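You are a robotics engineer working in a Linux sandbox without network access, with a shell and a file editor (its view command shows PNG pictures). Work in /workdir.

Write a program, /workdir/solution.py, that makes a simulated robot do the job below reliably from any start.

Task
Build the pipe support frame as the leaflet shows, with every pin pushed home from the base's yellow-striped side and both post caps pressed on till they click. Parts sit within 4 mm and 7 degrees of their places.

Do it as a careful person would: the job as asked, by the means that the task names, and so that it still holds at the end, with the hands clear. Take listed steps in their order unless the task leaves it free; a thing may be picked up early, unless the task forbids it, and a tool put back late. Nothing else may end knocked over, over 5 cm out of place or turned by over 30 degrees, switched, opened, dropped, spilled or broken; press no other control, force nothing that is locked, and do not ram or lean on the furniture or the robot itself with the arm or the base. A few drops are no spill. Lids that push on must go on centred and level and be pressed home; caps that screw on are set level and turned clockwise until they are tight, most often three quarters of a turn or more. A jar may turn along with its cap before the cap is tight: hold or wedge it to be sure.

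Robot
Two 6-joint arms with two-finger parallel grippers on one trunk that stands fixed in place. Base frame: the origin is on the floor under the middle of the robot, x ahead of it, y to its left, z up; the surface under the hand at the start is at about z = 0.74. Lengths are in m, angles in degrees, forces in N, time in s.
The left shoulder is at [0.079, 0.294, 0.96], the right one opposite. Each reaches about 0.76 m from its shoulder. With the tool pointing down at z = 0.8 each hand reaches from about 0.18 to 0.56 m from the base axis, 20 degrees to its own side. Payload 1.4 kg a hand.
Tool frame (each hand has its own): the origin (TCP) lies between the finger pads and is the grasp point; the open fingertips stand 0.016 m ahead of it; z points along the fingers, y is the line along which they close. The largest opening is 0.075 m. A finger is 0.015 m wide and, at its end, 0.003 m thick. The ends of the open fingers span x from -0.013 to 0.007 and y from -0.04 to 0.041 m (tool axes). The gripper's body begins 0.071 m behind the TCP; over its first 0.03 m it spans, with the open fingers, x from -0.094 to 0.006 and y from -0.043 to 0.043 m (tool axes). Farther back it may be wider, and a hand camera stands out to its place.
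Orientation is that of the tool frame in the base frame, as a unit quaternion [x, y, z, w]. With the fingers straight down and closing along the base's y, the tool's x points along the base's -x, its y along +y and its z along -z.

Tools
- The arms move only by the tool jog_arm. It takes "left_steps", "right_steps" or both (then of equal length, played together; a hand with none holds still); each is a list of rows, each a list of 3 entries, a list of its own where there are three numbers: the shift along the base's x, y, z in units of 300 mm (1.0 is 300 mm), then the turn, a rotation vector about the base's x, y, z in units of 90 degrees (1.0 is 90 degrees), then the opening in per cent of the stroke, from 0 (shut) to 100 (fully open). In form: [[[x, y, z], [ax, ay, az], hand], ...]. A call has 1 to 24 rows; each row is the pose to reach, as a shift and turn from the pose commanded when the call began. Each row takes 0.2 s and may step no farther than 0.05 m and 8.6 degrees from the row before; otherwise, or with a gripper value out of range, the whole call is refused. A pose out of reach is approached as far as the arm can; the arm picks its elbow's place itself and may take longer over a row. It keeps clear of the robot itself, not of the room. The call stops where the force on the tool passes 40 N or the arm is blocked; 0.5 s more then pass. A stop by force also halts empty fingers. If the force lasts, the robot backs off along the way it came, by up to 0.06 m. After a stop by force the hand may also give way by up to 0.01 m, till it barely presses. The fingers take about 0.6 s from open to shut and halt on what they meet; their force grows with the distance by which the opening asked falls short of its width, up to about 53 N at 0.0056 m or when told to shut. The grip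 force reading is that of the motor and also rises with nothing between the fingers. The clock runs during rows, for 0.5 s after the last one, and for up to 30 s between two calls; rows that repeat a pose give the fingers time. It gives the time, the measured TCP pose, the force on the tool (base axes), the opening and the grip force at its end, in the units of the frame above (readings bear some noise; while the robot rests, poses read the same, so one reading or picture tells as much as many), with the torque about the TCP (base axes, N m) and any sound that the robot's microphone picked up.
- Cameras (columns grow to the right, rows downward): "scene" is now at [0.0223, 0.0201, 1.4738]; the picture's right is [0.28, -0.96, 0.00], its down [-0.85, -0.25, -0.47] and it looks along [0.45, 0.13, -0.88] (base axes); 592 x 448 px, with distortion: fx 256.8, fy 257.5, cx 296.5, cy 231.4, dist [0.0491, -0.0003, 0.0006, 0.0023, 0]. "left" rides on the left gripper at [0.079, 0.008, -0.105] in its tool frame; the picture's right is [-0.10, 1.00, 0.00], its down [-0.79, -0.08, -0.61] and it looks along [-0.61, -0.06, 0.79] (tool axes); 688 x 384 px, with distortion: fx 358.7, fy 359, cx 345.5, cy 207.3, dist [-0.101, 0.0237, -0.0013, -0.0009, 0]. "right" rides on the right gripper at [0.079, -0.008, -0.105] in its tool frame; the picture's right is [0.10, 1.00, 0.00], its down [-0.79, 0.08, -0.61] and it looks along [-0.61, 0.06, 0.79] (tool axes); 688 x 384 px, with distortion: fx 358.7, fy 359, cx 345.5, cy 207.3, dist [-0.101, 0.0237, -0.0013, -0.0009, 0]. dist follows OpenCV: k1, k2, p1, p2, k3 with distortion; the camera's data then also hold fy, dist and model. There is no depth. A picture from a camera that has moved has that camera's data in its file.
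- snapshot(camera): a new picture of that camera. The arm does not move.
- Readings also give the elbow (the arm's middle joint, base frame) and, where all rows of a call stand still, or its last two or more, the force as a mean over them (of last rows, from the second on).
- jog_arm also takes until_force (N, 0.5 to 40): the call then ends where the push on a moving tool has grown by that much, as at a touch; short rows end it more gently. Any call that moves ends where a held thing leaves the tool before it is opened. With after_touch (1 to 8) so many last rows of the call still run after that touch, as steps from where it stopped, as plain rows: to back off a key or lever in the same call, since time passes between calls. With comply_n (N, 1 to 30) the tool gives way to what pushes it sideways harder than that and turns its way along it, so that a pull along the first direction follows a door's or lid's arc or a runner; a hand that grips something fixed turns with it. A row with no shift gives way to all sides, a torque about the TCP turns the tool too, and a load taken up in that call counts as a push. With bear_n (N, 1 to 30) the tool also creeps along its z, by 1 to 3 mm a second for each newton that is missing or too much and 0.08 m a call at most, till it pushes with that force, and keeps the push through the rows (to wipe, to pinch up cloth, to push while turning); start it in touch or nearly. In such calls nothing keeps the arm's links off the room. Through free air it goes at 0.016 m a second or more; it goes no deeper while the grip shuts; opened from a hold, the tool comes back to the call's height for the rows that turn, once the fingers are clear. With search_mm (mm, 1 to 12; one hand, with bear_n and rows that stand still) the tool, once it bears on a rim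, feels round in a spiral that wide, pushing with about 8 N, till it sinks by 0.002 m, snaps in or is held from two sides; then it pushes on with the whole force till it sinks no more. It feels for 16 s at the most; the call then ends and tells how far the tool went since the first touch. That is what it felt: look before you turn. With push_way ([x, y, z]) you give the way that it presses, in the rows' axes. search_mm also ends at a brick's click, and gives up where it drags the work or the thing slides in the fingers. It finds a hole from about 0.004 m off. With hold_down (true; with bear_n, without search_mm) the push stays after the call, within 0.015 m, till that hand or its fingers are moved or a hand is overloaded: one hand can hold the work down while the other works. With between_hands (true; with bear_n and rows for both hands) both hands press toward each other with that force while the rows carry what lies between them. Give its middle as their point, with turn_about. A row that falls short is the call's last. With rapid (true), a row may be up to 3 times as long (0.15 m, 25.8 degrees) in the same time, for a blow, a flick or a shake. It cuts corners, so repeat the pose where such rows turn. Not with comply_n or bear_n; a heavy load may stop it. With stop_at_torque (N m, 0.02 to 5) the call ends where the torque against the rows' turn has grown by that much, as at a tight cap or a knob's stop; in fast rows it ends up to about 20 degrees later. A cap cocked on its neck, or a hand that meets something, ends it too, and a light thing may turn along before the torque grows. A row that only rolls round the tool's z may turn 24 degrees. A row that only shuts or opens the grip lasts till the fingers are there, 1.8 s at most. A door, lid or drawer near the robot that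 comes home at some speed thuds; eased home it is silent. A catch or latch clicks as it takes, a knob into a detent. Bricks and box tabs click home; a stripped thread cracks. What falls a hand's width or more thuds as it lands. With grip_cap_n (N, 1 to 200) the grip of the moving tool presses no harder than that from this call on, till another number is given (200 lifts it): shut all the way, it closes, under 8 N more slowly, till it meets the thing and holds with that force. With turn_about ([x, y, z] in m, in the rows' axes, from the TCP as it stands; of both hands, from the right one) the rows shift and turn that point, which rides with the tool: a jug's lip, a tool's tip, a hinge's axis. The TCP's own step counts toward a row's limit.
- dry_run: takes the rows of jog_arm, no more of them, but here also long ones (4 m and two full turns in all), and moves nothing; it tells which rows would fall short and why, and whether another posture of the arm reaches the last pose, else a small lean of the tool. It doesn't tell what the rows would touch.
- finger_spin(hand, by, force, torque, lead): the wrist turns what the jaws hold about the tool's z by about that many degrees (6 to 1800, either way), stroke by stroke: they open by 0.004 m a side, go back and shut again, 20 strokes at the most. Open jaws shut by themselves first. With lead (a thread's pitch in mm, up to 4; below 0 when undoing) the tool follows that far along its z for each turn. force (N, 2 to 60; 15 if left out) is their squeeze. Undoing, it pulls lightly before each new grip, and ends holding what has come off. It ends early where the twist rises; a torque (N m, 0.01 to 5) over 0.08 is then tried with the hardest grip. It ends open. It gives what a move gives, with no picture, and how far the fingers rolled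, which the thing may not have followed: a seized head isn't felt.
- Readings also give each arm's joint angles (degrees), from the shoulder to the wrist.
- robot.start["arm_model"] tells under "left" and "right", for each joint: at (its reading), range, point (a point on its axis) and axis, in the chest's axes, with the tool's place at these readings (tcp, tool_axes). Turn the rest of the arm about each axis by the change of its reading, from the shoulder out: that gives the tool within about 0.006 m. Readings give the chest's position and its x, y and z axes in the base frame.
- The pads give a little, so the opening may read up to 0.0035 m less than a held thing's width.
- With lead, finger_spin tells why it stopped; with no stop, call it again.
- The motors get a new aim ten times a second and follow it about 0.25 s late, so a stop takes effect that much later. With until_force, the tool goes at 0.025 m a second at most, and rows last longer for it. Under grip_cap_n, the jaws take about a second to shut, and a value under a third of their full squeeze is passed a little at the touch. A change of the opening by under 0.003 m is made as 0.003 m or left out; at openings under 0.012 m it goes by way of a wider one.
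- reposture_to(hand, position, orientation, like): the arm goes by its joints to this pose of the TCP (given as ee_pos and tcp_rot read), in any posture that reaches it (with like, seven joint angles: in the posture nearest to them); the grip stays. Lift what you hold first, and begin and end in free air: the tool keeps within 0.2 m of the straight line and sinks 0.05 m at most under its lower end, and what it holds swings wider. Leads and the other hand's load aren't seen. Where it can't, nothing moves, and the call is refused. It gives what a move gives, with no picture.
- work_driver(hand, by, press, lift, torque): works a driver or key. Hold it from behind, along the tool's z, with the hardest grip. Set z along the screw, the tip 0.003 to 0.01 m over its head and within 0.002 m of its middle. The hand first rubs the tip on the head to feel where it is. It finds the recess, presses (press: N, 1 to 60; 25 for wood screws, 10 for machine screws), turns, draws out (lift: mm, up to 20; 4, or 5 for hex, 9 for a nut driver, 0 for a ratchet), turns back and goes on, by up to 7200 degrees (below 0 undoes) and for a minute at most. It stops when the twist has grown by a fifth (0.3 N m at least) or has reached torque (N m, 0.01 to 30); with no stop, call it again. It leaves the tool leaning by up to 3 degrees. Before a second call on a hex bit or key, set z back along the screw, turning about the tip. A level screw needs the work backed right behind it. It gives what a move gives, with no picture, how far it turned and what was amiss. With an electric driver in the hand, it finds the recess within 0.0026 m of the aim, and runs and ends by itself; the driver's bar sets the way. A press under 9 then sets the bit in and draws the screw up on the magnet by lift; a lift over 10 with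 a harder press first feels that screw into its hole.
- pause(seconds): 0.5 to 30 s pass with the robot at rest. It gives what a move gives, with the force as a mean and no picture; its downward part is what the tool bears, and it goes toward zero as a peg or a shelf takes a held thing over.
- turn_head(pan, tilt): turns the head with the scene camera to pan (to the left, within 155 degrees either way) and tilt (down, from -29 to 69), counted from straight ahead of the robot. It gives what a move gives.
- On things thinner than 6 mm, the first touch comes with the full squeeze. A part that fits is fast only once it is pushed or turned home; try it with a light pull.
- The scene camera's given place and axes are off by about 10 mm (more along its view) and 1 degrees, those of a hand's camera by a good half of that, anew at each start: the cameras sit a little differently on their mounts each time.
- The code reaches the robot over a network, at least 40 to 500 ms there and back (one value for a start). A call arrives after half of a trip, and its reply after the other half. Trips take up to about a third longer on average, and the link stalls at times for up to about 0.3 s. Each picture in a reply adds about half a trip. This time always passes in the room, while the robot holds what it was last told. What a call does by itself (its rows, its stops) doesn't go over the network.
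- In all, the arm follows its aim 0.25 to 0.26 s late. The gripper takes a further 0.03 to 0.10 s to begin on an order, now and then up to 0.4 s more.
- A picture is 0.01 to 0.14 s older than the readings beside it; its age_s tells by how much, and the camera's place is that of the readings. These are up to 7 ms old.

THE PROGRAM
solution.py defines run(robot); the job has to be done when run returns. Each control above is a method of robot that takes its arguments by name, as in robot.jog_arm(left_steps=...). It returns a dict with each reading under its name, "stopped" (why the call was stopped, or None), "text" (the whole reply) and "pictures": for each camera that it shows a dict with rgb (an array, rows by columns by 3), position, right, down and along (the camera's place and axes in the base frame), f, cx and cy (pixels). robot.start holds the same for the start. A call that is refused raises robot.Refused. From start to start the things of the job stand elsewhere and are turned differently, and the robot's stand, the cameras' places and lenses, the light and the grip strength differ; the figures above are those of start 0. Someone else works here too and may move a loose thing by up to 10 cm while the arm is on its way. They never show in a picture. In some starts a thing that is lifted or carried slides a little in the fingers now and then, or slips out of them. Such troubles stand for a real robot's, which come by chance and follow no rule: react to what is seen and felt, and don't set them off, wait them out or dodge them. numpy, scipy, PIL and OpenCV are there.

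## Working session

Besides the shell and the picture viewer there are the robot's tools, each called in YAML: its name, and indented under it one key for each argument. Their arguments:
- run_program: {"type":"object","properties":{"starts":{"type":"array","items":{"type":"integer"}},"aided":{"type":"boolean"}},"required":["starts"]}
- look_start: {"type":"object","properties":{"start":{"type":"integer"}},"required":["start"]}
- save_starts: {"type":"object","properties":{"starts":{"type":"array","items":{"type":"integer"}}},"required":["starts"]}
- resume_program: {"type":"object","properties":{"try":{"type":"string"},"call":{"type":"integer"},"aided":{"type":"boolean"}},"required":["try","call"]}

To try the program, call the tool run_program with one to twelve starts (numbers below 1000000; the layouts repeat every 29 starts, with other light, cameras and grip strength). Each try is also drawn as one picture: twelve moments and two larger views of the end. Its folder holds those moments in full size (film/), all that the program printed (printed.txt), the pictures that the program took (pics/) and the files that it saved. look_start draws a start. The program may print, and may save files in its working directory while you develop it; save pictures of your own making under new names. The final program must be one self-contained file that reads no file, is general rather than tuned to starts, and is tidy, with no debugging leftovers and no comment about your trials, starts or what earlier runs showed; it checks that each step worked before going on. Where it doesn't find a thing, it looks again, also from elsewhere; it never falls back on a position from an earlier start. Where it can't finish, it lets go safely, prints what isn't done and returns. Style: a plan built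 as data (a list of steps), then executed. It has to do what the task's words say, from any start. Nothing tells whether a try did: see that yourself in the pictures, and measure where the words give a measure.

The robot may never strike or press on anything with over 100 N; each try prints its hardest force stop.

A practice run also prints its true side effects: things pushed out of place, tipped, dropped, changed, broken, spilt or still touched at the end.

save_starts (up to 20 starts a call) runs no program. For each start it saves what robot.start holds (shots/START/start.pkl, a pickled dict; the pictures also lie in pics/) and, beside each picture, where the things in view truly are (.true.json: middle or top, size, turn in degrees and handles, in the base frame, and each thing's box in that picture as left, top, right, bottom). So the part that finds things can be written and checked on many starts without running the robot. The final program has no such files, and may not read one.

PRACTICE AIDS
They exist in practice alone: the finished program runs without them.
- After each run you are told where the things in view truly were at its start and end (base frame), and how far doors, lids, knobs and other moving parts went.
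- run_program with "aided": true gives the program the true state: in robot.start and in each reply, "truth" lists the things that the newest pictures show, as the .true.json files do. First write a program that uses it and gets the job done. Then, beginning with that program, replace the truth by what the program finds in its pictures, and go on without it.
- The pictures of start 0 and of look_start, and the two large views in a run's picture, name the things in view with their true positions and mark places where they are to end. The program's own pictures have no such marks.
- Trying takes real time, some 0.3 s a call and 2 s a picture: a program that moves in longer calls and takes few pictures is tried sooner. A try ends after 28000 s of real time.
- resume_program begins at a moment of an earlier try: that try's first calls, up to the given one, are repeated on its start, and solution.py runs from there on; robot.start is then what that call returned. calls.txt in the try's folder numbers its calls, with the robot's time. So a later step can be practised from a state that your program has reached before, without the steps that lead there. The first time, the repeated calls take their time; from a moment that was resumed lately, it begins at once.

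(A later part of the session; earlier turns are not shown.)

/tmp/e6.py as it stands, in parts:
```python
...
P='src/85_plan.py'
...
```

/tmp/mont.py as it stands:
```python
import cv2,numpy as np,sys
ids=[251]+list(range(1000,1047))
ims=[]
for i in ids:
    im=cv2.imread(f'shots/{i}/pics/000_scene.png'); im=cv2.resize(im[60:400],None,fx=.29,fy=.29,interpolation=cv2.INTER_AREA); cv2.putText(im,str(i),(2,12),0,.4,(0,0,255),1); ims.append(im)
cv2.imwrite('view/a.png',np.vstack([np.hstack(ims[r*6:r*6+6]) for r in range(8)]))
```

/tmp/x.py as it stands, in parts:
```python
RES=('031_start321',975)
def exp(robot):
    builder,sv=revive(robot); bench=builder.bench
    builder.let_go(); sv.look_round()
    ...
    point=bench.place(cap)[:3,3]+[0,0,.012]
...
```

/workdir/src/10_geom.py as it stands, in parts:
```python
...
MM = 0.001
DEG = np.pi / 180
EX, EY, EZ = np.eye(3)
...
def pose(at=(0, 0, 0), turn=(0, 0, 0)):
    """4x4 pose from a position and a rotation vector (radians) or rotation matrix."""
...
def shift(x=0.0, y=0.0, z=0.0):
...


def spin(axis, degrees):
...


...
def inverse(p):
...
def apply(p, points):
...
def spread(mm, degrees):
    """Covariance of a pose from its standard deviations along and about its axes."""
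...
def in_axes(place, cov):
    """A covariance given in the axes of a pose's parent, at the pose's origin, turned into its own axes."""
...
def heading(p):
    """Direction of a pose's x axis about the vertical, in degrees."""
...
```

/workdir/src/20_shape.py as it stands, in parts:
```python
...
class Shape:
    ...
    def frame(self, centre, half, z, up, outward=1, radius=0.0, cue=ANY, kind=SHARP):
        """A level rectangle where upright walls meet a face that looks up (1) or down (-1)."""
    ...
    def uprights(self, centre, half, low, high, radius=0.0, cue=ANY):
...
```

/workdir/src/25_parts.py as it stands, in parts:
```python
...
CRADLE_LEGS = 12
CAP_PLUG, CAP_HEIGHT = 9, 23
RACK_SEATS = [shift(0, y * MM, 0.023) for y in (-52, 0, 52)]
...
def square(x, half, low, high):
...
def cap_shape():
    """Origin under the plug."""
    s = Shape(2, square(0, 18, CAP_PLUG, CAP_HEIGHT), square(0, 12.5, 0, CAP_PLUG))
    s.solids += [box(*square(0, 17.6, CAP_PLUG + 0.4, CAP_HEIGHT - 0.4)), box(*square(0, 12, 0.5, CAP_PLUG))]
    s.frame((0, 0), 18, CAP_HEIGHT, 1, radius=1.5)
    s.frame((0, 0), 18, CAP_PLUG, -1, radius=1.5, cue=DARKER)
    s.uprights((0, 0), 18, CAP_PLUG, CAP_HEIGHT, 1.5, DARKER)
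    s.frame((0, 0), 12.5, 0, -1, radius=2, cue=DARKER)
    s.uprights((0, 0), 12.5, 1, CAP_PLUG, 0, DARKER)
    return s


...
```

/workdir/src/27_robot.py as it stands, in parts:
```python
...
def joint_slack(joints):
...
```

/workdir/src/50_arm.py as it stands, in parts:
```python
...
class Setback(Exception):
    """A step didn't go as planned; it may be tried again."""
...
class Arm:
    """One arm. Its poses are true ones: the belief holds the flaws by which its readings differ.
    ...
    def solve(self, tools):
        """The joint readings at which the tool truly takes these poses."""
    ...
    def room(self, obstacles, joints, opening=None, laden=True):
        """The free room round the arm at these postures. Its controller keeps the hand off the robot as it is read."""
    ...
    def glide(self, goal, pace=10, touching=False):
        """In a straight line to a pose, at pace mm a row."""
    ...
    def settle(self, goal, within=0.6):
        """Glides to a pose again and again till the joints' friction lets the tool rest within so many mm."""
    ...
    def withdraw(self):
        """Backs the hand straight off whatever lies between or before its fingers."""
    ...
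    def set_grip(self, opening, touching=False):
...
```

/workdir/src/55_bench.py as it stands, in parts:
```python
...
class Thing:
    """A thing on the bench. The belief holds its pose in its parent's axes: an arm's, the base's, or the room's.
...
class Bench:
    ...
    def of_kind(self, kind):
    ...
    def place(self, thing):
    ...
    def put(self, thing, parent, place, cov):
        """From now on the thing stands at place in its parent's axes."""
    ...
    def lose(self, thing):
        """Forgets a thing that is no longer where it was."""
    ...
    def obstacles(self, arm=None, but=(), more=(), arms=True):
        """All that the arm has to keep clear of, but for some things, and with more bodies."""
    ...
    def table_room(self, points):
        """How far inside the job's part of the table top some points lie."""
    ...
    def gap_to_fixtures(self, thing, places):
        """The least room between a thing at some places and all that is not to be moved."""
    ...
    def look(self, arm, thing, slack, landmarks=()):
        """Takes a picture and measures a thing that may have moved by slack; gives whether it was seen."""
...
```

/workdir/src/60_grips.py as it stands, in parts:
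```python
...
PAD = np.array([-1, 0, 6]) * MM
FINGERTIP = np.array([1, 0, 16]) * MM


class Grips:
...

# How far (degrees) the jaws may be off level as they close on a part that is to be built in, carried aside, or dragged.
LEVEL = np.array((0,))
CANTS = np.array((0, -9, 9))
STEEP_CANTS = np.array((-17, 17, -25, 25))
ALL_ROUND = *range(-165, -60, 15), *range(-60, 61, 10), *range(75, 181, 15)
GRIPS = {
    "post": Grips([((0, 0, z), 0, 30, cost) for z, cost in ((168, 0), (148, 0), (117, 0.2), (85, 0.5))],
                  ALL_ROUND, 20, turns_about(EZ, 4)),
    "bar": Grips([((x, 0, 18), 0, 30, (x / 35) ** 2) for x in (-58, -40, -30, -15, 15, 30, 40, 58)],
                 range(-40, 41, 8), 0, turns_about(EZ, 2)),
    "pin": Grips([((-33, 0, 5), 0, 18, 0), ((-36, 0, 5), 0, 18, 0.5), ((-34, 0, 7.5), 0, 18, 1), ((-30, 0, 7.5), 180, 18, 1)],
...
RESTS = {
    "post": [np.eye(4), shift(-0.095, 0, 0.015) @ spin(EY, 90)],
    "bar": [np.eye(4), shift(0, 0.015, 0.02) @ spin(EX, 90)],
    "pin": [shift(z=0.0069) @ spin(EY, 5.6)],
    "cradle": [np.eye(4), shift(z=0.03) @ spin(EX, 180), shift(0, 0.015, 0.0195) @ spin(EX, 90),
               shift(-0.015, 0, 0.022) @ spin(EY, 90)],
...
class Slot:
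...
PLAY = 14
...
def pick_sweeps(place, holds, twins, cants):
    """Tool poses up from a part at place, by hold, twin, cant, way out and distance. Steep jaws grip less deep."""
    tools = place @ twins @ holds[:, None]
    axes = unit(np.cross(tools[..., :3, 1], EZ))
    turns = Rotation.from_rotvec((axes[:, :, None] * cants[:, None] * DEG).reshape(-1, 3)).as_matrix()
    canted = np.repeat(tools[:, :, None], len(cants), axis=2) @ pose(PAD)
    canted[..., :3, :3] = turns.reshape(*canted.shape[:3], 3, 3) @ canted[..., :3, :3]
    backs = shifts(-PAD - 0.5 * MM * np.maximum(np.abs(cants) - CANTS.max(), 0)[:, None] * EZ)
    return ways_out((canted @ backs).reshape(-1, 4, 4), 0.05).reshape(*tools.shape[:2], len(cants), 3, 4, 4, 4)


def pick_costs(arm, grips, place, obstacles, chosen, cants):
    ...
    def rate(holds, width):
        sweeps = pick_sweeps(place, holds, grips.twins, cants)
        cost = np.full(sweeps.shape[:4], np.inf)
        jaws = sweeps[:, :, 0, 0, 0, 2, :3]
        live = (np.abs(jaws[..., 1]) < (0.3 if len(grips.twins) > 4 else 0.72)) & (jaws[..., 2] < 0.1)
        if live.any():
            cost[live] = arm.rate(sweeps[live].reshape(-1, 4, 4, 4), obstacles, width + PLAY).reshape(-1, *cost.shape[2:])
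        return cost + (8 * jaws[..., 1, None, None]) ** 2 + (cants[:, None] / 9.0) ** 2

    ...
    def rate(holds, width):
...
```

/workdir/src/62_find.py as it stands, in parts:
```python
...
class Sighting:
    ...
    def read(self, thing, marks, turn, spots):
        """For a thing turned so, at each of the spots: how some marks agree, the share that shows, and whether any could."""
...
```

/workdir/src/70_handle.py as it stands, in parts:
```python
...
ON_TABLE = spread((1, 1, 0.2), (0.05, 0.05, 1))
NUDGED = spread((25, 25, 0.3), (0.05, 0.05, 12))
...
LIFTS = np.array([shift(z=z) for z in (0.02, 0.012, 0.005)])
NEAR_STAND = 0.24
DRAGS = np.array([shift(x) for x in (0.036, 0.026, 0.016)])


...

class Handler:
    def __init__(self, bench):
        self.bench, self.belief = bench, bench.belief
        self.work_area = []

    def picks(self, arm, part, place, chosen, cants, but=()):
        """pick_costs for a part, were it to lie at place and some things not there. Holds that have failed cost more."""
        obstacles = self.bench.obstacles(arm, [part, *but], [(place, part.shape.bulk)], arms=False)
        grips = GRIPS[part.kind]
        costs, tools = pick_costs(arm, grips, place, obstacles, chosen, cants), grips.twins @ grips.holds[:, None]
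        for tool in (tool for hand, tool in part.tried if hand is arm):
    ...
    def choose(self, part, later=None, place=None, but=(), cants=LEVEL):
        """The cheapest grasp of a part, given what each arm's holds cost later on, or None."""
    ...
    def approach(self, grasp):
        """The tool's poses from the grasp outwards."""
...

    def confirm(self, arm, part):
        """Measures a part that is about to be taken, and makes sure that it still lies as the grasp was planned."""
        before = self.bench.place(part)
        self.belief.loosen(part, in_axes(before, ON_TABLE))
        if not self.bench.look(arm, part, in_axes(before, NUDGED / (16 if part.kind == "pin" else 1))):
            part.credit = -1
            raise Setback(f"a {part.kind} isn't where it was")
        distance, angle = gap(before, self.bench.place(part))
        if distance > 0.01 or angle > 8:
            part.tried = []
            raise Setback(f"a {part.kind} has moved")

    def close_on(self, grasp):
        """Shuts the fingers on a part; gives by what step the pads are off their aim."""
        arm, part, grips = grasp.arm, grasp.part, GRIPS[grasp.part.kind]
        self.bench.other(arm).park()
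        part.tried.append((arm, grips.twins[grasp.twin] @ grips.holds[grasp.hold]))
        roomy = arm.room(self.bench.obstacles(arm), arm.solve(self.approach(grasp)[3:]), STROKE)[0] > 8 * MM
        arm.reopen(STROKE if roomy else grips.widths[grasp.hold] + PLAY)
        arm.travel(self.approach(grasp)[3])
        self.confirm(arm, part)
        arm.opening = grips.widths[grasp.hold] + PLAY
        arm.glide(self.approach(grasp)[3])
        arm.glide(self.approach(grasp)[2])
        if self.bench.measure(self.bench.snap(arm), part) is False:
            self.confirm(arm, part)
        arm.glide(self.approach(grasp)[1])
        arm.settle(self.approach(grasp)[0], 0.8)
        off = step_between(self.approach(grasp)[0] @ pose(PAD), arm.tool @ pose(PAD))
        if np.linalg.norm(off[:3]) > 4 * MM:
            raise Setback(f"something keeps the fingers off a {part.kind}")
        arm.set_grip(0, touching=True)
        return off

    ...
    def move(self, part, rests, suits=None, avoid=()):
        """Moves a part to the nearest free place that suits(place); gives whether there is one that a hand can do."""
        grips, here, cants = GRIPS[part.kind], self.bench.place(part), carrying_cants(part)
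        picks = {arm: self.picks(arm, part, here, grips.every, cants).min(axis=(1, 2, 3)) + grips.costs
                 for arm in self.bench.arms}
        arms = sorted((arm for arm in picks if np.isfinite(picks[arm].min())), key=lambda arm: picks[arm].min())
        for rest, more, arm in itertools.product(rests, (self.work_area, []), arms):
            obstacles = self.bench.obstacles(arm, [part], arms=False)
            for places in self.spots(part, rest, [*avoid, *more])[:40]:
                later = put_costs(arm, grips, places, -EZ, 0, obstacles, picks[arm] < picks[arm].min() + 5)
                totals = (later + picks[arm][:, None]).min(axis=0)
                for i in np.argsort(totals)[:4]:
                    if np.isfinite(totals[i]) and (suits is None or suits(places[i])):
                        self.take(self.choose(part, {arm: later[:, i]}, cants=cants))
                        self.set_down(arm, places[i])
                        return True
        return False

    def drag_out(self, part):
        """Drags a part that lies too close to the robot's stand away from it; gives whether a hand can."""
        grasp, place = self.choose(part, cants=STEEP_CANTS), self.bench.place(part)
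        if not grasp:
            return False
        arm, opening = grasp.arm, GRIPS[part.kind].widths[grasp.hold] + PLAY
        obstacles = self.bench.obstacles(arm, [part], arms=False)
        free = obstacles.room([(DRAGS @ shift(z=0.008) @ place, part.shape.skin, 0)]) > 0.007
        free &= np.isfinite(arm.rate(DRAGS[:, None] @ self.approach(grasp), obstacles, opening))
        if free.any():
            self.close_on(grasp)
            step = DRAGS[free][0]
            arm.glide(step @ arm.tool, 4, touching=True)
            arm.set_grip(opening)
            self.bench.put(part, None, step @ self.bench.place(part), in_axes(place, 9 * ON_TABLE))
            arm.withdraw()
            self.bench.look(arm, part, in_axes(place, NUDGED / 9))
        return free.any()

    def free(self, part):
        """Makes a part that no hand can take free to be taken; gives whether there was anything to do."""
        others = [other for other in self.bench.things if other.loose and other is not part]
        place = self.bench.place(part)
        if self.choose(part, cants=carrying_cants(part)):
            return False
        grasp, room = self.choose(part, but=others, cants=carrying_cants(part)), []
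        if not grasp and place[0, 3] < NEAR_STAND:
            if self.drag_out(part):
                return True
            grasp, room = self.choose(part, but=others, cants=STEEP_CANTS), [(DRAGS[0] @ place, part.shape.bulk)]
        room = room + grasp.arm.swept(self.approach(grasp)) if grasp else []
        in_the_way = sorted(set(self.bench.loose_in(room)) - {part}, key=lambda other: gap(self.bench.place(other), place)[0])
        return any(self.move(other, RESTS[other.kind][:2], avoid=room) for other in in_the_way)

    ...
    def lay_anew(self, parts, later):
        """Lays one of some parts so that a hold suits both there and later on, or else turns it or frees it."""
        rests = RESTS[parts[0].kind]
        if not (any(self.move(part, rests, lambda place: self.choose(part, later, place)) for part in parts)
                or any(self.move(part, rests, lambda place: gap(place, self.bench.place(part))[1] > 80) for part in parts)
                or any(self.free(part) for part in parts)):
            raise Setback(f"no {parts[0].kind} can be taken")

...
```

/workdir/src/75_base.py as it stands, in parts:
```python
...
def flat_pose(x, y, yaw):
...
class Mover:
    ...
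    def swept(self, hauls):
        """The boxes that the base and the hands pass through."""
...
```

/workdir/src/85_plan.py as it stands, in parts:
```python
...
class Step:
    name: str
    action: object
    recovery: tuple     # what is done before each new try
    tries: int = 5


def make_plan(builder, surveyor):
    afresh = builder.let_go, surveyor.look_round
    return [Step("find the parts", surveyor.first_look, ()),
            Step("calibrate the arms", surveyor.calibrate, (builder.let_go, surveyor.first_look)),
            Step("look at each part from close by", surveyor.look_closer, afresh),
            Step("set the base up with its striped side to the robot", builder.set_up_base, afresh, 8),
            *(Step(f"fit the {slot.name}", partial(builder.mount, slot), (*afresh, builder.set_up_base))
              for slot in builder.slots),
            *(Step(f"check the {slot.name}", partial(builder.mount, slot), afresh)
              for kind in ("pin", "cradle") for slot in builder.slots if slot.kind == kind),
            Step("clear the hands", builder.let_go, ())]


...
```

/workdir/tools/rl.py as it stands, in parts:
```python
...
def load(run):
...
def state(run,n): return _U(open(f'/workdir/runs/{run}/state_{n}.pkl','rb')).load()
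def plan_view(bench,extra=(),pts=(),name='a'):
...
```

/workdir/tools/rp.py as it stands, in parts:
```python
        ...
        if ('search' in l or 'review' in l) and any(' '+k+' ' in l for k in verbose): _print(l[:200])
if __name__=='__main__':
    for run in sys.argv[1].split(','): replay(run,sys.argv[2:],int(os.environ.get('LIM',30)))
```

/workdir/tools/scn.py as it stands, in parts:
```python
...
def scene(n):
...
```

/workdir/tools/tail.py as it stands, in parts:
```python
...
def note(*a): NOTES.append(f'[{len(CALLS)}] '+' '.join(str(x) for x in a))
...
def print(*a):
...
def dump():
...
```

```bash
cd /workdir; ls shots | tr '\n' ' ' | cut -c1-300; cat > tools/mc.py <<'E'
# moved parts: which can't be taken?  mc.py first last
import sys; sys.path.insert(0,'tools')
from scn import *
rng=np.random.default_rng(1); bad=[]; tot=Counter()
def setup(n):
    B=scene(n); b=B.bench; mid=np.mean([b.place(r)[1,3] for r in b.of_kind('rack')]); side=np.sign(mid)
    site=flat_pose(0.445,mid+side*0.03,-90-8*side); b.put(B.base,None,site,spread(1,1))
    return B,b
if __name__=='__main__':
  for n in range(int(sys.argv[1]),int(sys.argv[2])):
    B,b=setup(n); loose=[t for t in b.things if t.loose]; homes={t:b.place(t) for t in loose}
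    for t in loose: b.lose(t)
    for part in loose:
        if part.kind=='pin': continue
        for k in range(6):
            a=rng.uniform(0,2*np.pi); r=rng.uniform(.05,.1); P=shift(r*np.cos(a),r*np.sin(a))@homes[part]@spin(EZ,rng.uniform(-25,25))
            b.put(part,None,P,spread(1,1))
            if b.gap_to_fixtures(part,P)>0.01 and b.table_room(apply(P,part.shape.skin)).min()>0.0:
                tot[part.kind]+=1
                if not B.choose(part,cants=CANTS):
                    st=bool(B.choose(part,cants=STEEP_CANTS))
                    bad.append((n,part.kind,P)); print(n,part.kind,(P[:2,3]*1000).round(),round(heading(P)),'gap %.0f'%(b.gap_to_fixtures(part,P)*1000),'steep',st,flush=True)
            b.lose(part)
  print(tot); pickle.dump(bad,open(f'/tmp/bad_{sys.argv[1]}.pkl','wb'))
E
(time tools/py tools/mc.py 0 15 > /tmp/m0.txt) 2>&1 | grep real & tools/py tools/mc.py 15 29 > /tmp/m1.txt; wait; cat /tmp/m0.txt /tmp/m1.txt | awk '{printf "%s; ", $0} END {print ""}' | tr -s ' ' | cut -c1-6000
```

```text
0 1 10 1000 1001 1002 1003 1004 1005 1006 1007 1008 1009 1010 1011 1012 1013 1014 1015 1016 1017 1018 1019 1020 1021 1022 1023 1024 1025 1026 1027 1028 1029 1030 1031 1032 1033 1034 1035 1036 1037 1038 1039 1040 1041 1042 1043 1044 1045 1046 1047 1048 1049 1050 1051 1052 1053 1054 1055 1056 1057 105
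real	0m46.450s
2 cradle [ 769. -300.] 50 gap 50 steep False; 2 cradle [ 754. -275.] 16 gap 50 steep False; 10 post [704. 332.] -18 gap 50 steep False; 10 post [649. 323.] -24 gap 50 steep False; 10 post [691. 230.] -16 gap 50 steep False; 11 cradle [ 649. -246.] 101 gap 15 steep True; 12 cradle [ 699. -202.] -36 gap 21 steep False; Counter({'post': 106, 'cradle': 105, 'cap': 84, 'bar': 17}); 18 cap [ 727. -297.] -27 gap 50 steep False; 18 cap [ 752. -322.] 11 gap 50 steep False; 26 cap [629. 25.] 7 gap 50 steep True; 27 cap [734. 423.] -131 gap 50 steep False; 27 cap [733. 457.] -117 gap 50 steep False; 27 cap [720. 411.] -144 gap 50 steep False; Counter({'post': 102, 'cradle': 87, 'cap': 81, 'bar': 22}); 
```

```bash
cd /workdir; cp -r src /tmp/src_031; tools/py - <<'E'
import sys; sys.path.insert(0,'tools'); from ed import sub
sub('src/60_grips.py','''# How far (degrees) the jaws may be off level as they close on a part that is to be built in, carried aside, or dragged.
LEVEL = np.array((0,))
CANTS = np.array((0, -9, 9))
STEEP_CANTS = np.array((-17, 17, -25, 25))
''','''# How far (degrees) the jaws may be off level, and turned off a part's faces, as they close on a part
# that is to be built in, carried aside, or only dragged.
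LEVEL = np.array([(0, 0)])
CANTS = np.array([(0, 0), (-9, 0), (9, 0)])
AWKWARD = np.array([(sign * cant, sign * skew) for cant, skew in ((17, 0), (25, 0), (0, 12), (0, 24)) for sign in (-1, 1)])
''')
sub('src/60_grips.py','''    turns = Rotation.from_rotvec((axes[:, :, None] * cants[:, None] * DEG).reshape(-1, 3)).as_matrix()
''','''    turns = (axes[:, :, None] * cants[:, :1] + EZ * cants[:, 1:]) * DEG
    turns = Rotation.from_rotvec(turns.reshape(-1, 3)).as_matrix()
''')
sub('src/60_grips.py','np.maximum(np.abs(cants) - CANTS.max(), 0)[:, None] * EZ','np.maximum(np.abs(cants[:, :1]) - CANTS.max(), 0) * EZ')
sub('src/60_grips.py','(cants[:, None] / 9.0) ** 2','((cants / (9, 15)) ** 2).sum(axis=1, keepdims=True)')
sub('src/70_handle.py','''NEAR_STAND = 0.24
DRAGS = np.array([shift(x) for x in (0.036, 0.026, 0.016)])
''','''HANDY = 0.42
JOLTS = np.array([pose(np.array((x, y, 0)) * MM, EZ * turn * DEG) for x, y, turn in
                  ((0, 0, 0), (6, 0, 3), (-6, 0, -3), (0, 6, -3), (0, -6, 3))])
''')
sub('src/70_handle.py','''

class Handler:''','''

def drags(place):
    """Short shifts that bring a part nearer to where the hands work best, the most telling first."""
    way = np.sign(HANDY - place[0, 3])
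    return np.array([shift(way * length * np.cos(turn * DEG), length * np.sin(turn * DEG))
                     for length in (0.036, 0.026, 0.016) for turn in (0, -40, 40)])


class Handler:''')
sub('src/70_handle.py','''        """Drags a part that lies too close to the robot's stand away from it; gives whether a hand can."""
        grasp, place = self.choose(part, cants=STEEP_CANTS), self.bench.place(part)
''','''        """Drags a part out of a spot where the jaws can't close squarely on it; gives whether a hand can."""
        grasp, place = self.choose(part, cants=AWKWARD), self.bench.place(part)
''')
sub('src/70_handle.py','''        obstacles = self.bench.obstacles(arm, [part], arms=False)
        free = obstacles.room([(DRAGS @ shift(z=0.008) @ place, part.shape.skin, 0)]) > 0.007
        free &= np.isfinite(arm.rate(DRAGS[:, None] @ self.approach(grasp), obstacles, opening))
''','''        obstacles, steps = self.bench.obstacles(arm, [part], arms=False), drags(place)
        free = obstacles.room([(steps @ shift(z=0.008) @ place, part.shape.skin, 0)]) > 0.007
        free &= np.isfinite(arm.rate(steps[:, None] @ self.approach(grasp), obstacles, opening))
''')
sub('src/70_handle.py','''            step = DRAGS[free][0]
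            arm.glide(step @ arm.tool, 4, touching=True)
            arm.set_grip(opening)
            self.bench.put(part, None, step @ self.bench.place(part), in_axes(place, 9 * ON_TABLE))
''','''            arm.glide(steps[free][0] @ arm.tool, 4, touching=True)
            arm.set_grip(opening)
            place = steps[free][0] @ turned(self.bench.place(part), shift() @ spin(EZ, AWKWARD[grasp.cant, 1]))
            self.bench.put(part, None, place, in_axes(place, 9 * ON_TABLE))
''')
sub('src/70_handle.py','''        if not grasp and place[0, 3] < NEAR_STAND:
''','''        if not grasp:
''')
sub('src/70_handle.py','self.choose(part, but=others, cants=STEEP_CANTS), [(DRAGS[0] @ place, part.shape.bulk)]','self.choose(part, but=others, cants=AWKWARD), [(drags(place)[0] @ place, part.shape.bulk)]')
E
cat src/10_geom.py | sed -n 1,75p
```

```text
import itertools
from collections import Counter
from dataclasses import dataclass, field, replace
from functools import lru_cache, partial

import cv2
import numpy as np
from scipy.linalg import block_diag
from scipy.sparse.csgraph import dijkstra
from scipy.spatial import ConvexHull
from scipy.spatial.transform import Rotation

MM = 0.001
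DEG = np.pi / 180
EX, EY, EZ = np.eye(3)


# ---------------------------------------------------------------- rigid motions

def pose(at=(0, 0, 0), turn=(0, 0, 0)):
    """4x4 pose from a position and a rotation vector (radians) or rotation matrix."""
    out = np.eye(4)
    turn = np.asarray(turn, float)
    out[:3, :3] = turn if turn.ndim == 2 else cv2.Rodrigues(turn)[0]
    out[:3, 3] = at
    return out


def shift(x=0.0, y=0.0, z=0.0):
    return pose((x, y, z))


def spin(axis, degrees):
    return pose(turn=axis * degrees * DEG)


def shifts(vectors):
    """One pose for each of the vectors."""
    out = np.tile(np.eye(4), (*np.shape(vectors)[:-1], 1, 1))
    out[..., :3, 3] = vectors
    return out


def inverse(p):
    out = p.copy()
    out[..., :3, :3] = np.swapaxes(p[..., :3, :3], -1, -2)
    out[..., :3, 3:] = -out[..., :3, :3] @ p[..., :3, 3:]
    return out


def apply(p, points):
    return np.asarray(points, float) @ p[:3, :3].T + p[:3, 3]


def rotvec(matrix):
    return Rotation.from_matrix(matrix[:3, :3]).as_rotvec()


def nudge(p, step):
    """Pose p moved by a small step (shift, rotation vector) in its own axes."""
    return p @ pose(step[:3], step[3:])


def step_between(a, b):
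    """The step for which nudge(a, step) is b."""
    d = inverse(a) @ b
    return np.r_[d[:3, 3], rotvec(d)]


def gap(a, b):
    """Distance (m) and angle (degrees) between two poses."""
    d = step_between(a, b)
    return np.linalg.norm(d[:3]), np.linalg.norm(d[3:]) / DEG
```

```bash
cd /workdir; tools/py - <<'E'
import sys,re; sys.path.insert(0,'tools'); from ed import sub
s=open('src/70_handle.py').read()
a=s.index('    def drag_out(self'); b=s.index('    def free(self')
s=s[:a]+'''    def drag_out(self, part):
        """Drags a part out of a spot where the jaws can't close squarely on it; gives whether a hand can."""
        grasp = self.choose(part, cants=AWKWARD)
        if not grasp:
            return False
        arm, tools, opening = grasp.arm, self.approach(grasp), GRIPS[part.kind].widths[grasp.hold] + PLAY
        pads, steps = pose(apply(tools[0], PAD)), drags(self.bench.place(part))
        moves = steps @ pads @ spin(EZ, AWKWARD[grasp.cant, 1]) @ inverse(pads)
        obstacles = self.bench.obstacles(arm, [part], arms=False)
        free = obstacles.room([(shift(z=0.008) @ moves @ self.bench.place(part), part.shape.skin, 0)]) > 0.007
        free &= np.isfinite(arm.rate(steps[:, None] @ tools, obstacles, opening))
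        if free.any():
            self.close_on(grasp)
            arm.glide(steps[free][0] @ arm.tool, 4, touching=True)
            arm.set_grip(opening)
            place = moves[free][0] @ self.bench.place(part)
            self.bench.put(part, None, place, in_axes(place, 9 * ON_TABLE))
            arm.withdraw()
            self.bench.look(arm, part, in_axes(place, NUDGED / 9))
        return free.any()

'''+s[b:]
open('src/70_handle.py','w').write(s)
sub('src/70_handle.py','''        rests = RESTS[parts[0].kind]
        if not (any(self.move(part, rests, lambda place: self.choose(part, later, place)) for part in parts)
''','''        def suits(part, place):
            middle = pose(place[:3, 3])
            return all(self.choose(part, later, jolted) for jolted in middle @ JOLTS @ inverse(middle) @ place)

        rests = RESTS[parts[0].kind]
        if not (any(self.move(part, rests, partial(suits, part)) for part in parts)
''')
E
cat tools/dev.py | head -20; cat > tools/t1.py <<'E'
import sys; sys.path.insert(0,'tools')
from mc import *
def test(B,part):
    b=B.bench; out=[]
    for k in range(3):
        if B.choose(part,cants=CANTS): return out+['ok']
        g=B.choose(part,cants=AWKWARD)
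        if not g: return out+['none']
        B.close_on=lambda g:None
        for a in b.arms: a.glide=a.set_grip=lambda *a,**k:None; a.withdraw=lambda:None
        b.look=lambda *a:None
        r=B.drag_out(part); out.append((AWKWARD[g.cant].tolist(),bool(r),(b.place(part)[:2,3]*1000).round().tolist()))
        if not r: break
    return out
for f in ('0','15'):
    for n,kind,P in pickle.load(open(f'/tmp/bad_{f}.pkl','rb')):
        B,b=setup(n)
        for t in [t for t in b.things if t.loose]: b.lose(t)
        part=b.put(Thing(kind),None,P,spread(1,1)); print(n,kind,(P[:2,3]*1000).round(),test(B,part))
B,_=state('031_start337',1184); print(test(B,[t for t in B.bench.of_kind('cap') if t.loose][0]))
E
tools/py tools/t1.py
```

```text
import glob,sys,os
sys.path.insert(0,'/workdir/tools')
import lg, kin
from mont import mont
for _f in sorted(glob.glob('/workdir/src/[0-8]*.py')): exec(compile(open(_f).read(),_f,'exec'))
np.set_printoptions(precision=2,suppress=True,linewidth=170)
def tpose(t):
    z={'frame pin':t['centre'][2]}.get(t['name'],t['foot_top_z'][0])
    return pose((*t['centre'][:2],z),EZ*t['yaw']*DEG)
def draw(pic,items,scale=3,crop=True,pad=25,size=None,flip=True):
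    im=cv2.resize(pic.rgb[:,:,::-1],None,fx=scale,fy=scale,interpolation=cv2.INTER_CUBIC)
    im=(255*(im/255.)**0.8).astype(np.uint8); allp=[]
    for k,(shape,place) in enumerate(items):
        o=Outline(pic,shape,place); allp.append(o.pixels)
        for p in o.pixels: cv2.circle(im,tuple(int(round(v)) for v in ((p+.5)*scale-.5)*8),8 if scale>=2 else 4,[(0,255,0),(255,0,255),(0,255,255),(255,255,0)][k%4],-1,cv2.LINE_AA,3)
    A=np.vstack(allp) if allp else []
    if crop and len(A):
        lo=np.maximum(A.min(0)-pad,0)*scale; hi=(A.max(0)+pad)*scale
        im=im[int(lo[1]):int(hi[1]),int(lo[0]):int(hi[0])]
    if size: 
2 cradle [ 769. -300.] ['none']
2 cradle [ 754. -275.] ['none']
10 post [704. 332.] [([0, -12], False, [704.0, 332.0])]
10 post [649. 323.] [([0, -12], False, [649.0, 323.0])]
10 post [691. 230.] [([0, -12], False, [691.0, 230.0])]
11 cradle [ 649. -246.] [([17, 0], True, [613.0, -246.0]), 'ok']
12 cradle [ 699. -202.] ['none']
18 cap [ 727. -297.] ['none']
18 cap [ 752. -322.] ['none']
26 cap [629.  25.] [([0, -12], True, [593.0, 25.0]), 'ok']
27 cap [734. 423.] ['none']
27 cap [733. 457.] ['none']
27 cap [720. 411.] ['none']
[([0, 12], True, [650.0, -295.0]), 'ok']
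```

```bash
cd /workdir; cat > tools/t1.py <<'E'
import sys; sys.path.insert(0,'tools')
from mc import *
n,kind,P=pickle.load(open(f'/tmp/bad_0.pkl','rb'))[3]
B,b=setup(n)
for t in [t for t in b.things if t.loose]: b.lose(t)
part=b.put(Thing(kind),None,P,spread(1,1)); arm=b.arms[0]; g=GRIPS[kind]
ob=b.obstacles(arm,[part],[(P,part.shape.bulk)],arms=False)
S=pick_sweeps(P,g.holds,g.twins,LEVEL)
for h in range(len(ALL_ROUND)):
    for t in range(4):
        J=arm.solve(S[h,t,0,0]); sl=joint_slack(J).min()
        if sl>-3: print(ALL_ROUND[h],t,'slack %.0f elbow %.0f'%(sl,J[:,2].min()),'room',arm.room(ob,J,30+PLAY)*1000,J[0].round())
gr=B.choose(part,cants=AWKWARD); T=B.approach(gr); print(gr.hold,gr.twin,gr.cost)
for s in drags(P): J=arm.solve(s@T); print(joint_slack(J).min().round(),arm.room(b.obstacles(arm,[part],arms=False),J,44)*1000)
plan_view(b,arm.swept(T[:1]))
E
tools/py tools/t1.py
```

```text
-105 2 slack 0 elbow 104 room [ 7.   7.   7.1 24.2] [ -2.  61. 104. -60.  52. 118.]
-90 2 slack 3 elbow 112 room [ 7.   7.   7.4 26. ] [  2.  52. 112. -52.  70. 115.]
-75 2 slack 2 elbow 115 room [ 7.   7.   7.  22.7] [  7.  45. 115. -42.  88. 116.]
30 0 slack 19 elbow 41 room [ 7.   7.   7.  15.2] [ 26.  71.  41.  44. 137. -34.]
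40 0 slack 32 elbow 68 room [ 7.   7.   7.  15.2] [ 25.  58.  68.  19. 130. -43.]
50 0 slack 40 elbow 84 room [ 7.   7.   7.  16.8] [ 24.  50.  84.   1. 122. -49.]
60 0 slack 50 elbow 96 room [ 7.   7.   7.  19.9] [ 22.  45.  96. -14. 113. -54.]
75 0 slack 54 elbow 108 room [ 7.   7.   7.1 24.2] [ 18.  42. 108. -32.  97. -59.]
90 0 slack 38 elbow 115 room [ 7.   7.   7.4 26. ] [ 12.  43. 115. -47.  79. -61.]
105 0 slack 23 elbow 116 room [ 7.   7.   7.  22.7] [  7.  48. 116. -60.  60. -60.]
120 0 slack 9 elbow 111 room [ 7.   7.   7.  17.1] [  2.  57. 111. -74.  43. -54.]
15 1 4.209862419507509
-9.0 [23.1 19.3 19.9 -0.9]
-14.0 [15.  15.6  5.8 -7.2]
-2.0 [13.9 24.6 27.1 22.2]
-8.0 [25.9 21.4 19.7  4. ]
-11.0 [20.1 16.5 15.3 -3.7]
-8.0 [19.7 28.6 25.4 21.2]
-8.0 [25.9 25.4 20.3  9.4]
-8.0 [25.6 20.4 18.6  3.4]
-8.0 [25.7 28.6 25.5 20. ]
```

View /workdir/view/a.png

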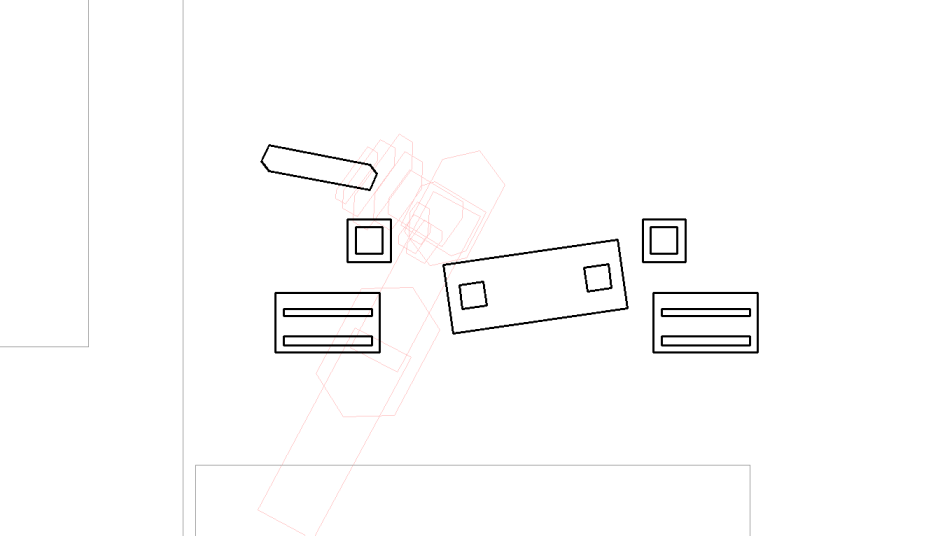

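```bash
cd /workdir; tools/py - <<'E'
import sys,re; sys.path.insert(0,'tools'); from ed import sub
sub('src/70_handle.py','''        if not self.bench.look(arm, part, in_axes(before, NUDGED / (16 if part.kind == "pin" else 1))):
            part.credit = -1
''','''        if not self.bench.look(arm, part, in_axes(before, NUDGED / (16 if part.kind == "pin" else 1))):
            if self.is_upright_cap(part):
                self.suppose_upturned(part)
                if self.bench.look(arm, part, in_axes(before, NUDGED / 9)):
                    raise Setback("a cap stands on its head")
            part.credit = -1
''')
sub('src/70_handle.py','''    def confirm(self, arm, part):
''','''    def is_upright_cap(self, part):
        return part.kind == "cap" and self.bench.place(part)[2, 2] > 0.9

    def suppose_upturned(self, cap):
        place = self.bench.place(cap) @ RESTS["cap"][1]
        self.bench.put(cap, None, place, in_axes(place, 9 * ON_TABLE))

    def feel_top(self, grasp):
        """Pinches the top of a cap, which looks much the same either way up, to make sure that it is the wide head."""
        arm, tool, opening = grasp.arm, self.approach(grasp)[0], grasp.arm.opening
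        top = apply(self.bench.place(grasp.part), CAP_HEIGHT * MM * EZ)
        arm.settle(shift(z=top[2] - 5 * MM - apply(tool, FINGER_END)[:, 2].min()) @ tool, 0.8)
        arm.set_grip(0, touching=True)
        width = arm.width
        arm.set_grip(opening, touching=True)
        if abs(width - PLUG_WIDTH) < 5:
            self.suppose_upturned(grasp.part)
            raise Setback("a cap stands on its head")

    def confirm(self, arm, part):
''')
sub('src/70_handle.py','''        arm.glide(self.approach(grasp)[1])
        arm.settle''','''        arm.glide(self.approach(grasp)[1])
        if self.is_upright_cap(part):
            self.feel_top(grasp)
        arm.settle''')
sub('src/60_grips.py','''FINGERTIP = np.array([1, 0, 16]) * MM
''','''FINGERTIP = np.array([1, 0, 16]) * MM
FINGER_END = np.array([(-4, 0, 16), (7, 0, 16)]) * MM
''')
sub('src/25_parts.py','CAP_PLUG, CAP_HEIGHT = 9, 23','CAP_PLUG, CAP_HEIGHT, PLUG_WIDTH = 9, 23, 25')
sub('src/25_parts.py','square(0, 12.5, 0, CAP_PLUG))','square(0, PLUG_WIDTH / 2, 0, CAP_PLUG))')
sub('src/25_parts.py','s.frame((0, 0), 12.5, 0, -1','s.frame((0, 0), PLUG_WIDTH / 2, 0, -1')
sub('src/25_parts.py','s.uprights((0, 0), 12.5, 1, CAP_PLUG','s.uprights((0, 0), PLUG_WIDTH / 2, 1, CAP_PLUG')
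sub('src/85_plan.py','tries: int = 5','tries: int = 8')
sub('src/85_plan.py','builder.set_up_base, afresh, 8),','builder.set_up_base, afresh),')
E
cat >> tools/tail.py <<'E'
_sg=Arm.set_grip
def sg(self,opening,touching=False):
    _sg(self,opening,touching)
    if opening==0 and touching: note('  pinch',self.name,round(self.width,1))
Arm.set_grip=sg
E
echo "RES=('031_start321',975)" > /tmp/x.py; tools/dv tools/res.py /tmp/x.py
```

```text
(no output)
```

resume_program:
  try: "031_start321"
  call: 975

```text
start 321: the program ran to its end; ended at 2661 s after 734 calls; force stops 7, the hardest at 41 N; side effects: none; picture: runs/033_start321/film.png
truly, at the start (base frame, m): frame base middle [0.401, -0.056, 0.768], turned -172.0 degrees; frame post middle [0.261, 0.175, 0.835], turned 101.0 degrees; frame pin middle [0.388, 0.282, 0.763], turned -90.0 degrees; frame pin middle [0.388, 0.23, 0.763], turned -90.0 degrees; frame pin middle [0.388, 0.178, 0.763], turned -90.0 degrees; frame crossbar middle [0.428, 0.083, 0.755], turned -167.0 degrees; pipe cradle middle [0.497, 0.425, 0.755], turned -54.0 degrees; frame post middle [0.485, -0.458, 0.835], turned 26.0 degrees; frame pin middle [0.388, -0.318, 0.763], turned -90.0 degrees; frame pin middle [0.388, -0.37, 0.763], turned -90.0 degrees; frame pin middle [0.388, -0.422, 0.763], turned -90.0 degrees; frame crossbar middle [0.275, -0.385, 0.755], turned -103.0 degrees; post cap middle [0.58, 0.269, 0.751], turned -116.0 degrees; post cap middle [0.396, -0.206, 0.751], turned 180.0 degrees; leaflet middle [0.687, 0.0, 0.873], turned -84.0 degrees
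truly, at the end (base frame, m): 
[61] cap on the left post: stopped in row 3 (left hand): the force on the t
[458] cap on the left post: the cap on the left post isn't home
[734] Not done: cap on the left post
cpu 30 calls 734
```

```bash
cd /workdir; tools/n 033_start321 0 400 | grep "take\|set_down\|mount\|PRINT\|MOVED\|pinch\|search\|inspect\|!!" | cut -c1-140 | head -60
```

```text
[5]   search 5 cap new FOUND c0 [0.476, 0.38, 0.74] y0 t0 n121 sup 0.92 sur 10 col 0.90 sh 1.00 ok | [0.472, 0.388, 0.74] y45 t0 n119 sup 0.
[7]   search 7 cap old FOUND c1 [0.468, 0.388, 0.74] y30 t0 n160 sup 0.69 sur 8 col 0.79 sh 1.00 ok | [0.464, 0.396, 0.74] y45 t0 n160 sup 0
[7] mount ======== cap on the left post
[9]   inspect -> cap on the left post [0.3 0.6 1.6]
[37]   inspect -> cap on the left post [-0.   0.5  0.9]
[60] !! ['stopped in row 3 (left hand): the force on the tool passed its limit at 41 N (the readings are from after the stop); the commanded
[61] PRINT fit the cap on the left post: stopped in row 3 (left hand): the force on the tool passed its limit at 41 N (the readings are from
[68] mount ======== cap on the left post
[71]   inspect -> cap on the left post [0.3 0.3 1. ]
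[99]   inspect -> cap on the left post [-0.1  0.3  1.5]
[128]   inspect -> cap on the left post [0.1 0.5 1.5]
[157] !! ['stopped in row 3 (left hand): the force on the tool passed its limit at 41 N (the readings are from after the stop); the commande
[158] PRINT fit the cap on the left post: stopped in row 3 (left hand): the force on the tool passed its limit at 41 N (the readings are fro
[165] mount ======== cap on the left post
[167]   inspect -> cap on the left post [0.5 0.6 0.9]
[203]   inspect -> cap on the left post [0.3 0.6 1.9]
[231]   inspect -> cap on the left post [-0.1  0.2  1.7]
[254] !! ['stopped in row 3 (left hand): the force on the tool passed its limit at 40 N (the readings are from after the stop); the commande
[255] PRINT fit the cap on the left post: stopped in row 3 (left hand): the force on the tool passed its limit at 40 N (the readings are fro
[262] mount ======== cap on the left post
[264]   inspect -> cap on the left post [0.  0.3 0.9]
[293]   inspect -> cap on the left post [0.2 0.5 1.7]
[328]   inspect -> cap on the left post [0.3 0.6 2. ]
[359] !! ['stopped in row 3 (left hand): the force on the tool passed its limit at 40 N (the readings are from after the stop); the commande
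[360] PRINT fit the cap on the left post: stopped in row 3 (left hand): the force on the tool passed its limit at 40 N (the readings are fro
[366] mount ======== cap on the left post
[368]   inspect -> cap on the left post [0.3 0.5 1.7]
[395]   inspect -> cap on the left post [0.1 0.7 2.2]
```

```bash
cd /workdir; grep -h -A1 "heard: snap" runs/0[23]*/notes.txt | grep lean | awk '{print $4}' | sort -n | uniq -c | tr '\n' ';'; tools/py - <<'E'
exec(open('tools/rl.py').read())
b,_=state('031_start321',975); print([(s.name,bool(s.part)) for s in b.slots][-4:], len(b.slots))
E
grep -n "first" tools/res.py; sed -n '/^def make_plan/,/^def attempt/p' solution.py
```

```text
      8 12;     10 16;     17 20;     22 24;      8 28;      9 32;      2 36;      1 40;      1 44;[('upper crossbar', True), ('cradle on the upper crossbar', True), ('cap on the left post', True), ('cap on the right post', False)] 14
19:    first=next((4+i for i,s in enumerate(builder.slots) if not s.part),4+len(builder.slots)-1)
21:    for index,step in enumerate(plan[first:RES[2] if len(RES)>2 else None],first):
def make_plan(builder, surveyor):
    afresh = builder.let_go, surveyor.look_round
    return [Step("find the parts", surveyor.first_look, ()),
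            Step("calibrate the arms", surveyor.calibrate, (builder.let_go, surveyor.first_look)),
            Step("look at each part from close by", surveyor.look_closer, afresh),
            Step("set the base up with its striped side to the robot", builder.set_up_base, afresh),
            *(Step(f"fit the {slot.name}", partial(builder.mount, slot), (*afresh, builder.set_up_base))
              for slot in builder.slots),
            *(Step(f"check the {slot.name}", partial(builder.mount, slot), afresh)
              for kind in ("pin", "cradle") for slot in builder.slots if slot.kind == kind),
            Step("clear the hands", builder.let_go, ())]


def attempt(step, setbacks):
def make_plan(b,s):
    p=_plan(b,s); return p[:3]+[Step('report',lambda:report(b.bench),())]+p[3:]

# ---- resume from a dumped state: RES=(run, n) set in a file after this one
class _U(pickle.Unpickler):
    def persistent_load(s,i):
        if i.startswith('S:'): return SHAPES[i[2:]]
        if i.startswith('C:'): return globals()[i[2:]]
        return (lambda p:np.ones(p.shape[:-1],bool)) if i=='lambda' else None
def revive(robot):
    builder,_=_U(open(f'/workdir/runs/{RES[0]}/state_{RES[1]}.pkl','rb')).load()
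    bench=builder.bench; bench.robot=robot; BENCH.append(bench); BUILDER.append(builder)
    import json
    sv=Surveyor(bench)
    for c,arm in (('scene',None),('left',bench.arms[0]),('right',bench.arms[1])):
        d=f'/workdir/runs/{RES[0]}/pics/000_{c}'
        sv.casts[arm]=colour_cast(Picture(dict(json.load(open(d+'.json')),rgb=cv2.imread(d+'.png')[...,::-1]),arm))
    return builder,sv
def go_on(robot):
    builder,sv=revive(robot); plan=make_plan(builder,sv); setbacks=(Setback,robot.Refused)
    first=next((4+i for i,s in enumerate(builder.slots) if not s.part),4+len(builder.slots)-1)
    builder.let_go(); sv.look_round()
    for index,step in enumerate(plan[first:RES[2] if len(RES)>2 else None],first):
        if not attempt(step,setbacks):
            attempt(plan[-1],setbacks); print('Not done: '+step.name); return
    print('The frame is built.')
_run=go_on
RES=('031_start321',975)
```

```bash
cd /workdir; sed -i "s/first=next((4+i/first=next((5+i/; s/,4+len(builder.slots)-1)/,5+len(builder.slots))/" tools/res.py; grep -H -A1 "heard: snap" runs/0[23]*/notes.txt | grep lean | awk '$4>=32' | cut -c6-130; grep -c "isn't home" runs/0[23]*/notes.txt | grep -v ":0"; grep -H "passed its limit" runs/02[4-9]*/notes.txt runs/03[01]*/notes.txt | grep PRINT | cut -c1-150; tools/dv tools/res.py /tmp/x.py
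```

```text
022_start218/notes.txt-[1004]   lean -> 32 N read [0.1, -0.9, 24.0] off [-5.7  1.7  6.1 -1.1 -0.7 -0. ]
023_start216/notes.txt-[871]   lean -> 44 N read [0.6, -1.7, 29.8] off [-8.5  0.4 10.  -1.5 -2.3 -0.2]
023_start219/notes.txt-[987]   lean -> 36 N read [-2.2, 1.9, 23.6] off [-6.9 -3.2 11.1  1.6 -1.7  0.6]
023_start220/notes.txt-[872]   lean -> 32 N read [0.6, 0.5, 26.3] off [ 3.3 -0.3  5.4 -0.2  1.  -0.2]
023_start221/notes.txt-[937]   lean -> 32 N read [-1.3, -0.9, 23.9] off [ 4.6 -0.8  5.4  0.2  1.2 -0.2]
029_start280/notes.txt-[885]   lean -> 32 N read [-0.8, -0.4, 26.4] off [ 5.7 -0.6  5.5  0.2  1.2 -0.2]
030_start1007/notes.txt-[929]   lean -> 36 N read [0.4, -0.4, 25.2] off [-5.  -3.   8.9  1.4 -1.4  0.2]
030_start1053/notes.txt-[1027]   lean -> 40 N read [-3.9, -0.8, 28.5] off [-6.7  2.7 11.1 -1.8 -1.6 -0.7]
030_start290/notes.txt-[1070]   lean -> 32 N read [-2.8, 2.1, 21.9] off [ 4.  -1.7  5.7  0.7  1.5  0. ]
031_start320/notes.txt-[914]   lean -> 32 N read [0.6, -0.4, 27.3] off [ 2.3 -0.4  4.7  0.1  0.5  0. ]
031_start321/notes.txt-[914]   lean -> 32 N read [-3.6, 1.0, 22.9] off [-6.1  2.6  8.6 -1.  -1.3 -0.5]
031_start322/notes.txt-[989]   lean -> 32 N read [0.7, -1.0, 26.2] off [-5.7  2.3  8.8 -1.3 -0.8 -0.5]
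031_start333/notes.txt-[906]   lean -> 32 N read [0.4, -0.2, 26.1] off [ 6.  -0.5  4.9  0.7  1.3 -0.3]
runs/033_start321/notes.txt:1
runs/024_start258/notes.txt:[606] PRINT fit the cradle on the lower crossbar: stopped in row 6 (right hand): the force on the tool passed its limit at
runs/024_start258/notes.txt:[608] PRINT fit the cradle on the lower crossbar: stopped in row 4 (right hand): the force on the tool passed its limit at
runs/024_start258/notes.txt:[610] PRINT clear the hands: stopped in row 2 (right hand): the force on the tool passed its limit at 40 N (the readings a
runs/024_start258/notes.txt:[612] PRINT clear the hands: stopped in row 2 (right hand): the force on the tool passed its limit at 40 N (the readings a
runs/024_start258/notes.txt:[614] PRINT clear the hands: stopped in row 2 (right hand): the force on the tool passed its limit at 40 N (the readings a
runs/024_start258/notes.txt:[616] PRINT clear the hands: stopped in row 2 (right hand): the force on the tool passed its limit at 40 N (the readings a
runs/024_start258/notes.txt:[618] PRINT clear the hands: stopped in row 2 (right hand): the force on the tool passed its limit at 40 N (the readings a
```

resume_program:
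  try: "031_start321"
  call: 975

```text
start 321: the program ran to its end; ended at 1563 s after 36 calls; force stops 0; side effects: none; picture: runs/034_start321/film.png
truly, at the start (base frame, m): frame base middle [0.401, -0.056, 0.768], turned -172.0 degrees; frame post middle [0.261, 0.175, 0.835], turned 101.0 degrees; frame pin middle [0.388, 0.282, 0.763], turned -90.0 degrees; frame pin middle [0.388, 0.23, 0.763], turned -90.0 degrees; frame pin middle [0.388, 0.178, 0.763], turned -90.0 degrees; frame crossbar middle [0.428, 0.083, 0.755], turned -167.0 degrees; pipe cradle middle [0.497, 0.425, 0.755], turned -54.0 degrees; frame post middle [0.485, -0.458, 0.835], turned 26.0 degrees; frame pin middle [0.388, -0.318, 0.763], turned -90.0 degrees; frame pin middle [0.388, -0.37, 0.763], turned -90.0 degrees; frame pin middle [0.388, -0.422, 0.763], turned -90.0 degrees; frame crossbar middle [0.275, -0.385, 0.755], turned -103.0 degrees; post cap middle [0.58, 0.269, 0.751], turned -116.0 degrees; post cap middle [0.396, -0.206, 0.751], turned 180.0 degrees; leaflet middle [0.687, 0.0, 0.873], turned -84.0 degrees
truly, at the end (base frame, m): frame base middle [0.458, -0.106, 0.768], turned -83.0 degrees; frame post middle [0.446, -0.007, 0.847], turned 7.0 degrees; frame pin middle [0.462, -0.207, 0.886], turned -84.0 degrees; frame pin middle [0.439, -0.008, 0.886], turned -83.0 degrees; frame pin middle [0.438, -0.007, 0.816], turned -83.0 degrees; frame crossbar middle [0.458, -0.107, 0.906], turned 97.0 degrees; pipe cradle middle [0.458, -0.107, 0.854], turned -83.0 degrees; frame post middle [0.469, -0.205, 0.847], turned 97.0 degrees; frame pin middle [0.434, -0.008, 0.782], turned -84.0 degrees; frame pin middle [0.457, -0.207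, 0.782], turned -81.0 degrees; frame pin middle [0.461, -0.206, 0.816], turned -84.0 degrees; frame crossbar middle [0.458, -0.106, 0.836], turned 97.0 degrees; pipe cradle middle [0.459, -0.107, 0.924], turned 96.0 degrees; post cap middle [0.487, 0.39, 0.751], turned 121.0 degrees; post cap middle [0.446, -0.007, 0.945], turned 97.0 degrees; lock bolt middle [0.312, 0.494, 0.772], turned -90.0 degrees
[17] cap on the right post: a cap stands on its head
[24] cap on the right post: no cap can be taken
[36] Not done: cap on the right post
cpu 9 calls 36
```

```bash
cd /workdir; tools/n 034_start321 0 400 | grep "take\|set_down\|mount\|PRINT\|MOVED\|pinch\|search\|inspect\|!!" | cut -c1-140 | head -40
```

```text
[5]   search 5 cap new FOUND c0 [0.472, 0.388, 0.74] y45 t0 n119 sup 0.94 sur 7 col 0.84 sh 1.00 ok | [0.476, 0.38, 0.74] y0 t0 n119 sup 0.9
[7]   search 7 cap old FOUND c1 [0.472, 0.384, 0.74] y30 t0 n143 sup 0.87 sur 6 col 0.96 sh 1.00 ok | [0.464, 0.384, 0.74] y15 t0 n143 sup 0
[7] mount ======== cap on the right post
[7] take left cap cost 0.7 hold 13 [ 0.  0. 18.] lean 0 twin 3 cant 0 way 0
[16]   pinch left 24.4
[17] PRINT fit the cap on the right post: a cap stands on its head
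[24] mount ======== cap on the right post
[24] PRINT fit the cap on the right post: no cap can be taken
[26] mount ======== cap on the right post
[26] PRINT fit the cap on the right post: no cap can be taken
[28] mount ======== cap on the right post
[28] PRINT fit the cap on the right post: no cap can be taken
[30] mount ======== cap on the right post
[30] PRINT fit the cap on the right post: no cap can be taken
[32] mount ======== cap on the right post
[32] PRINT fit the cap on the right post: no cap can be taken
[34] mount ======== cap on the right post
[34] PRINT fit the cap on the right post: no cap can be taken
[36] mount ======== cap on the right post
[36] PRINT fit the cap on the right post: no cap can be taken
[36] PRINT Not done: fit the cap on the right post
```

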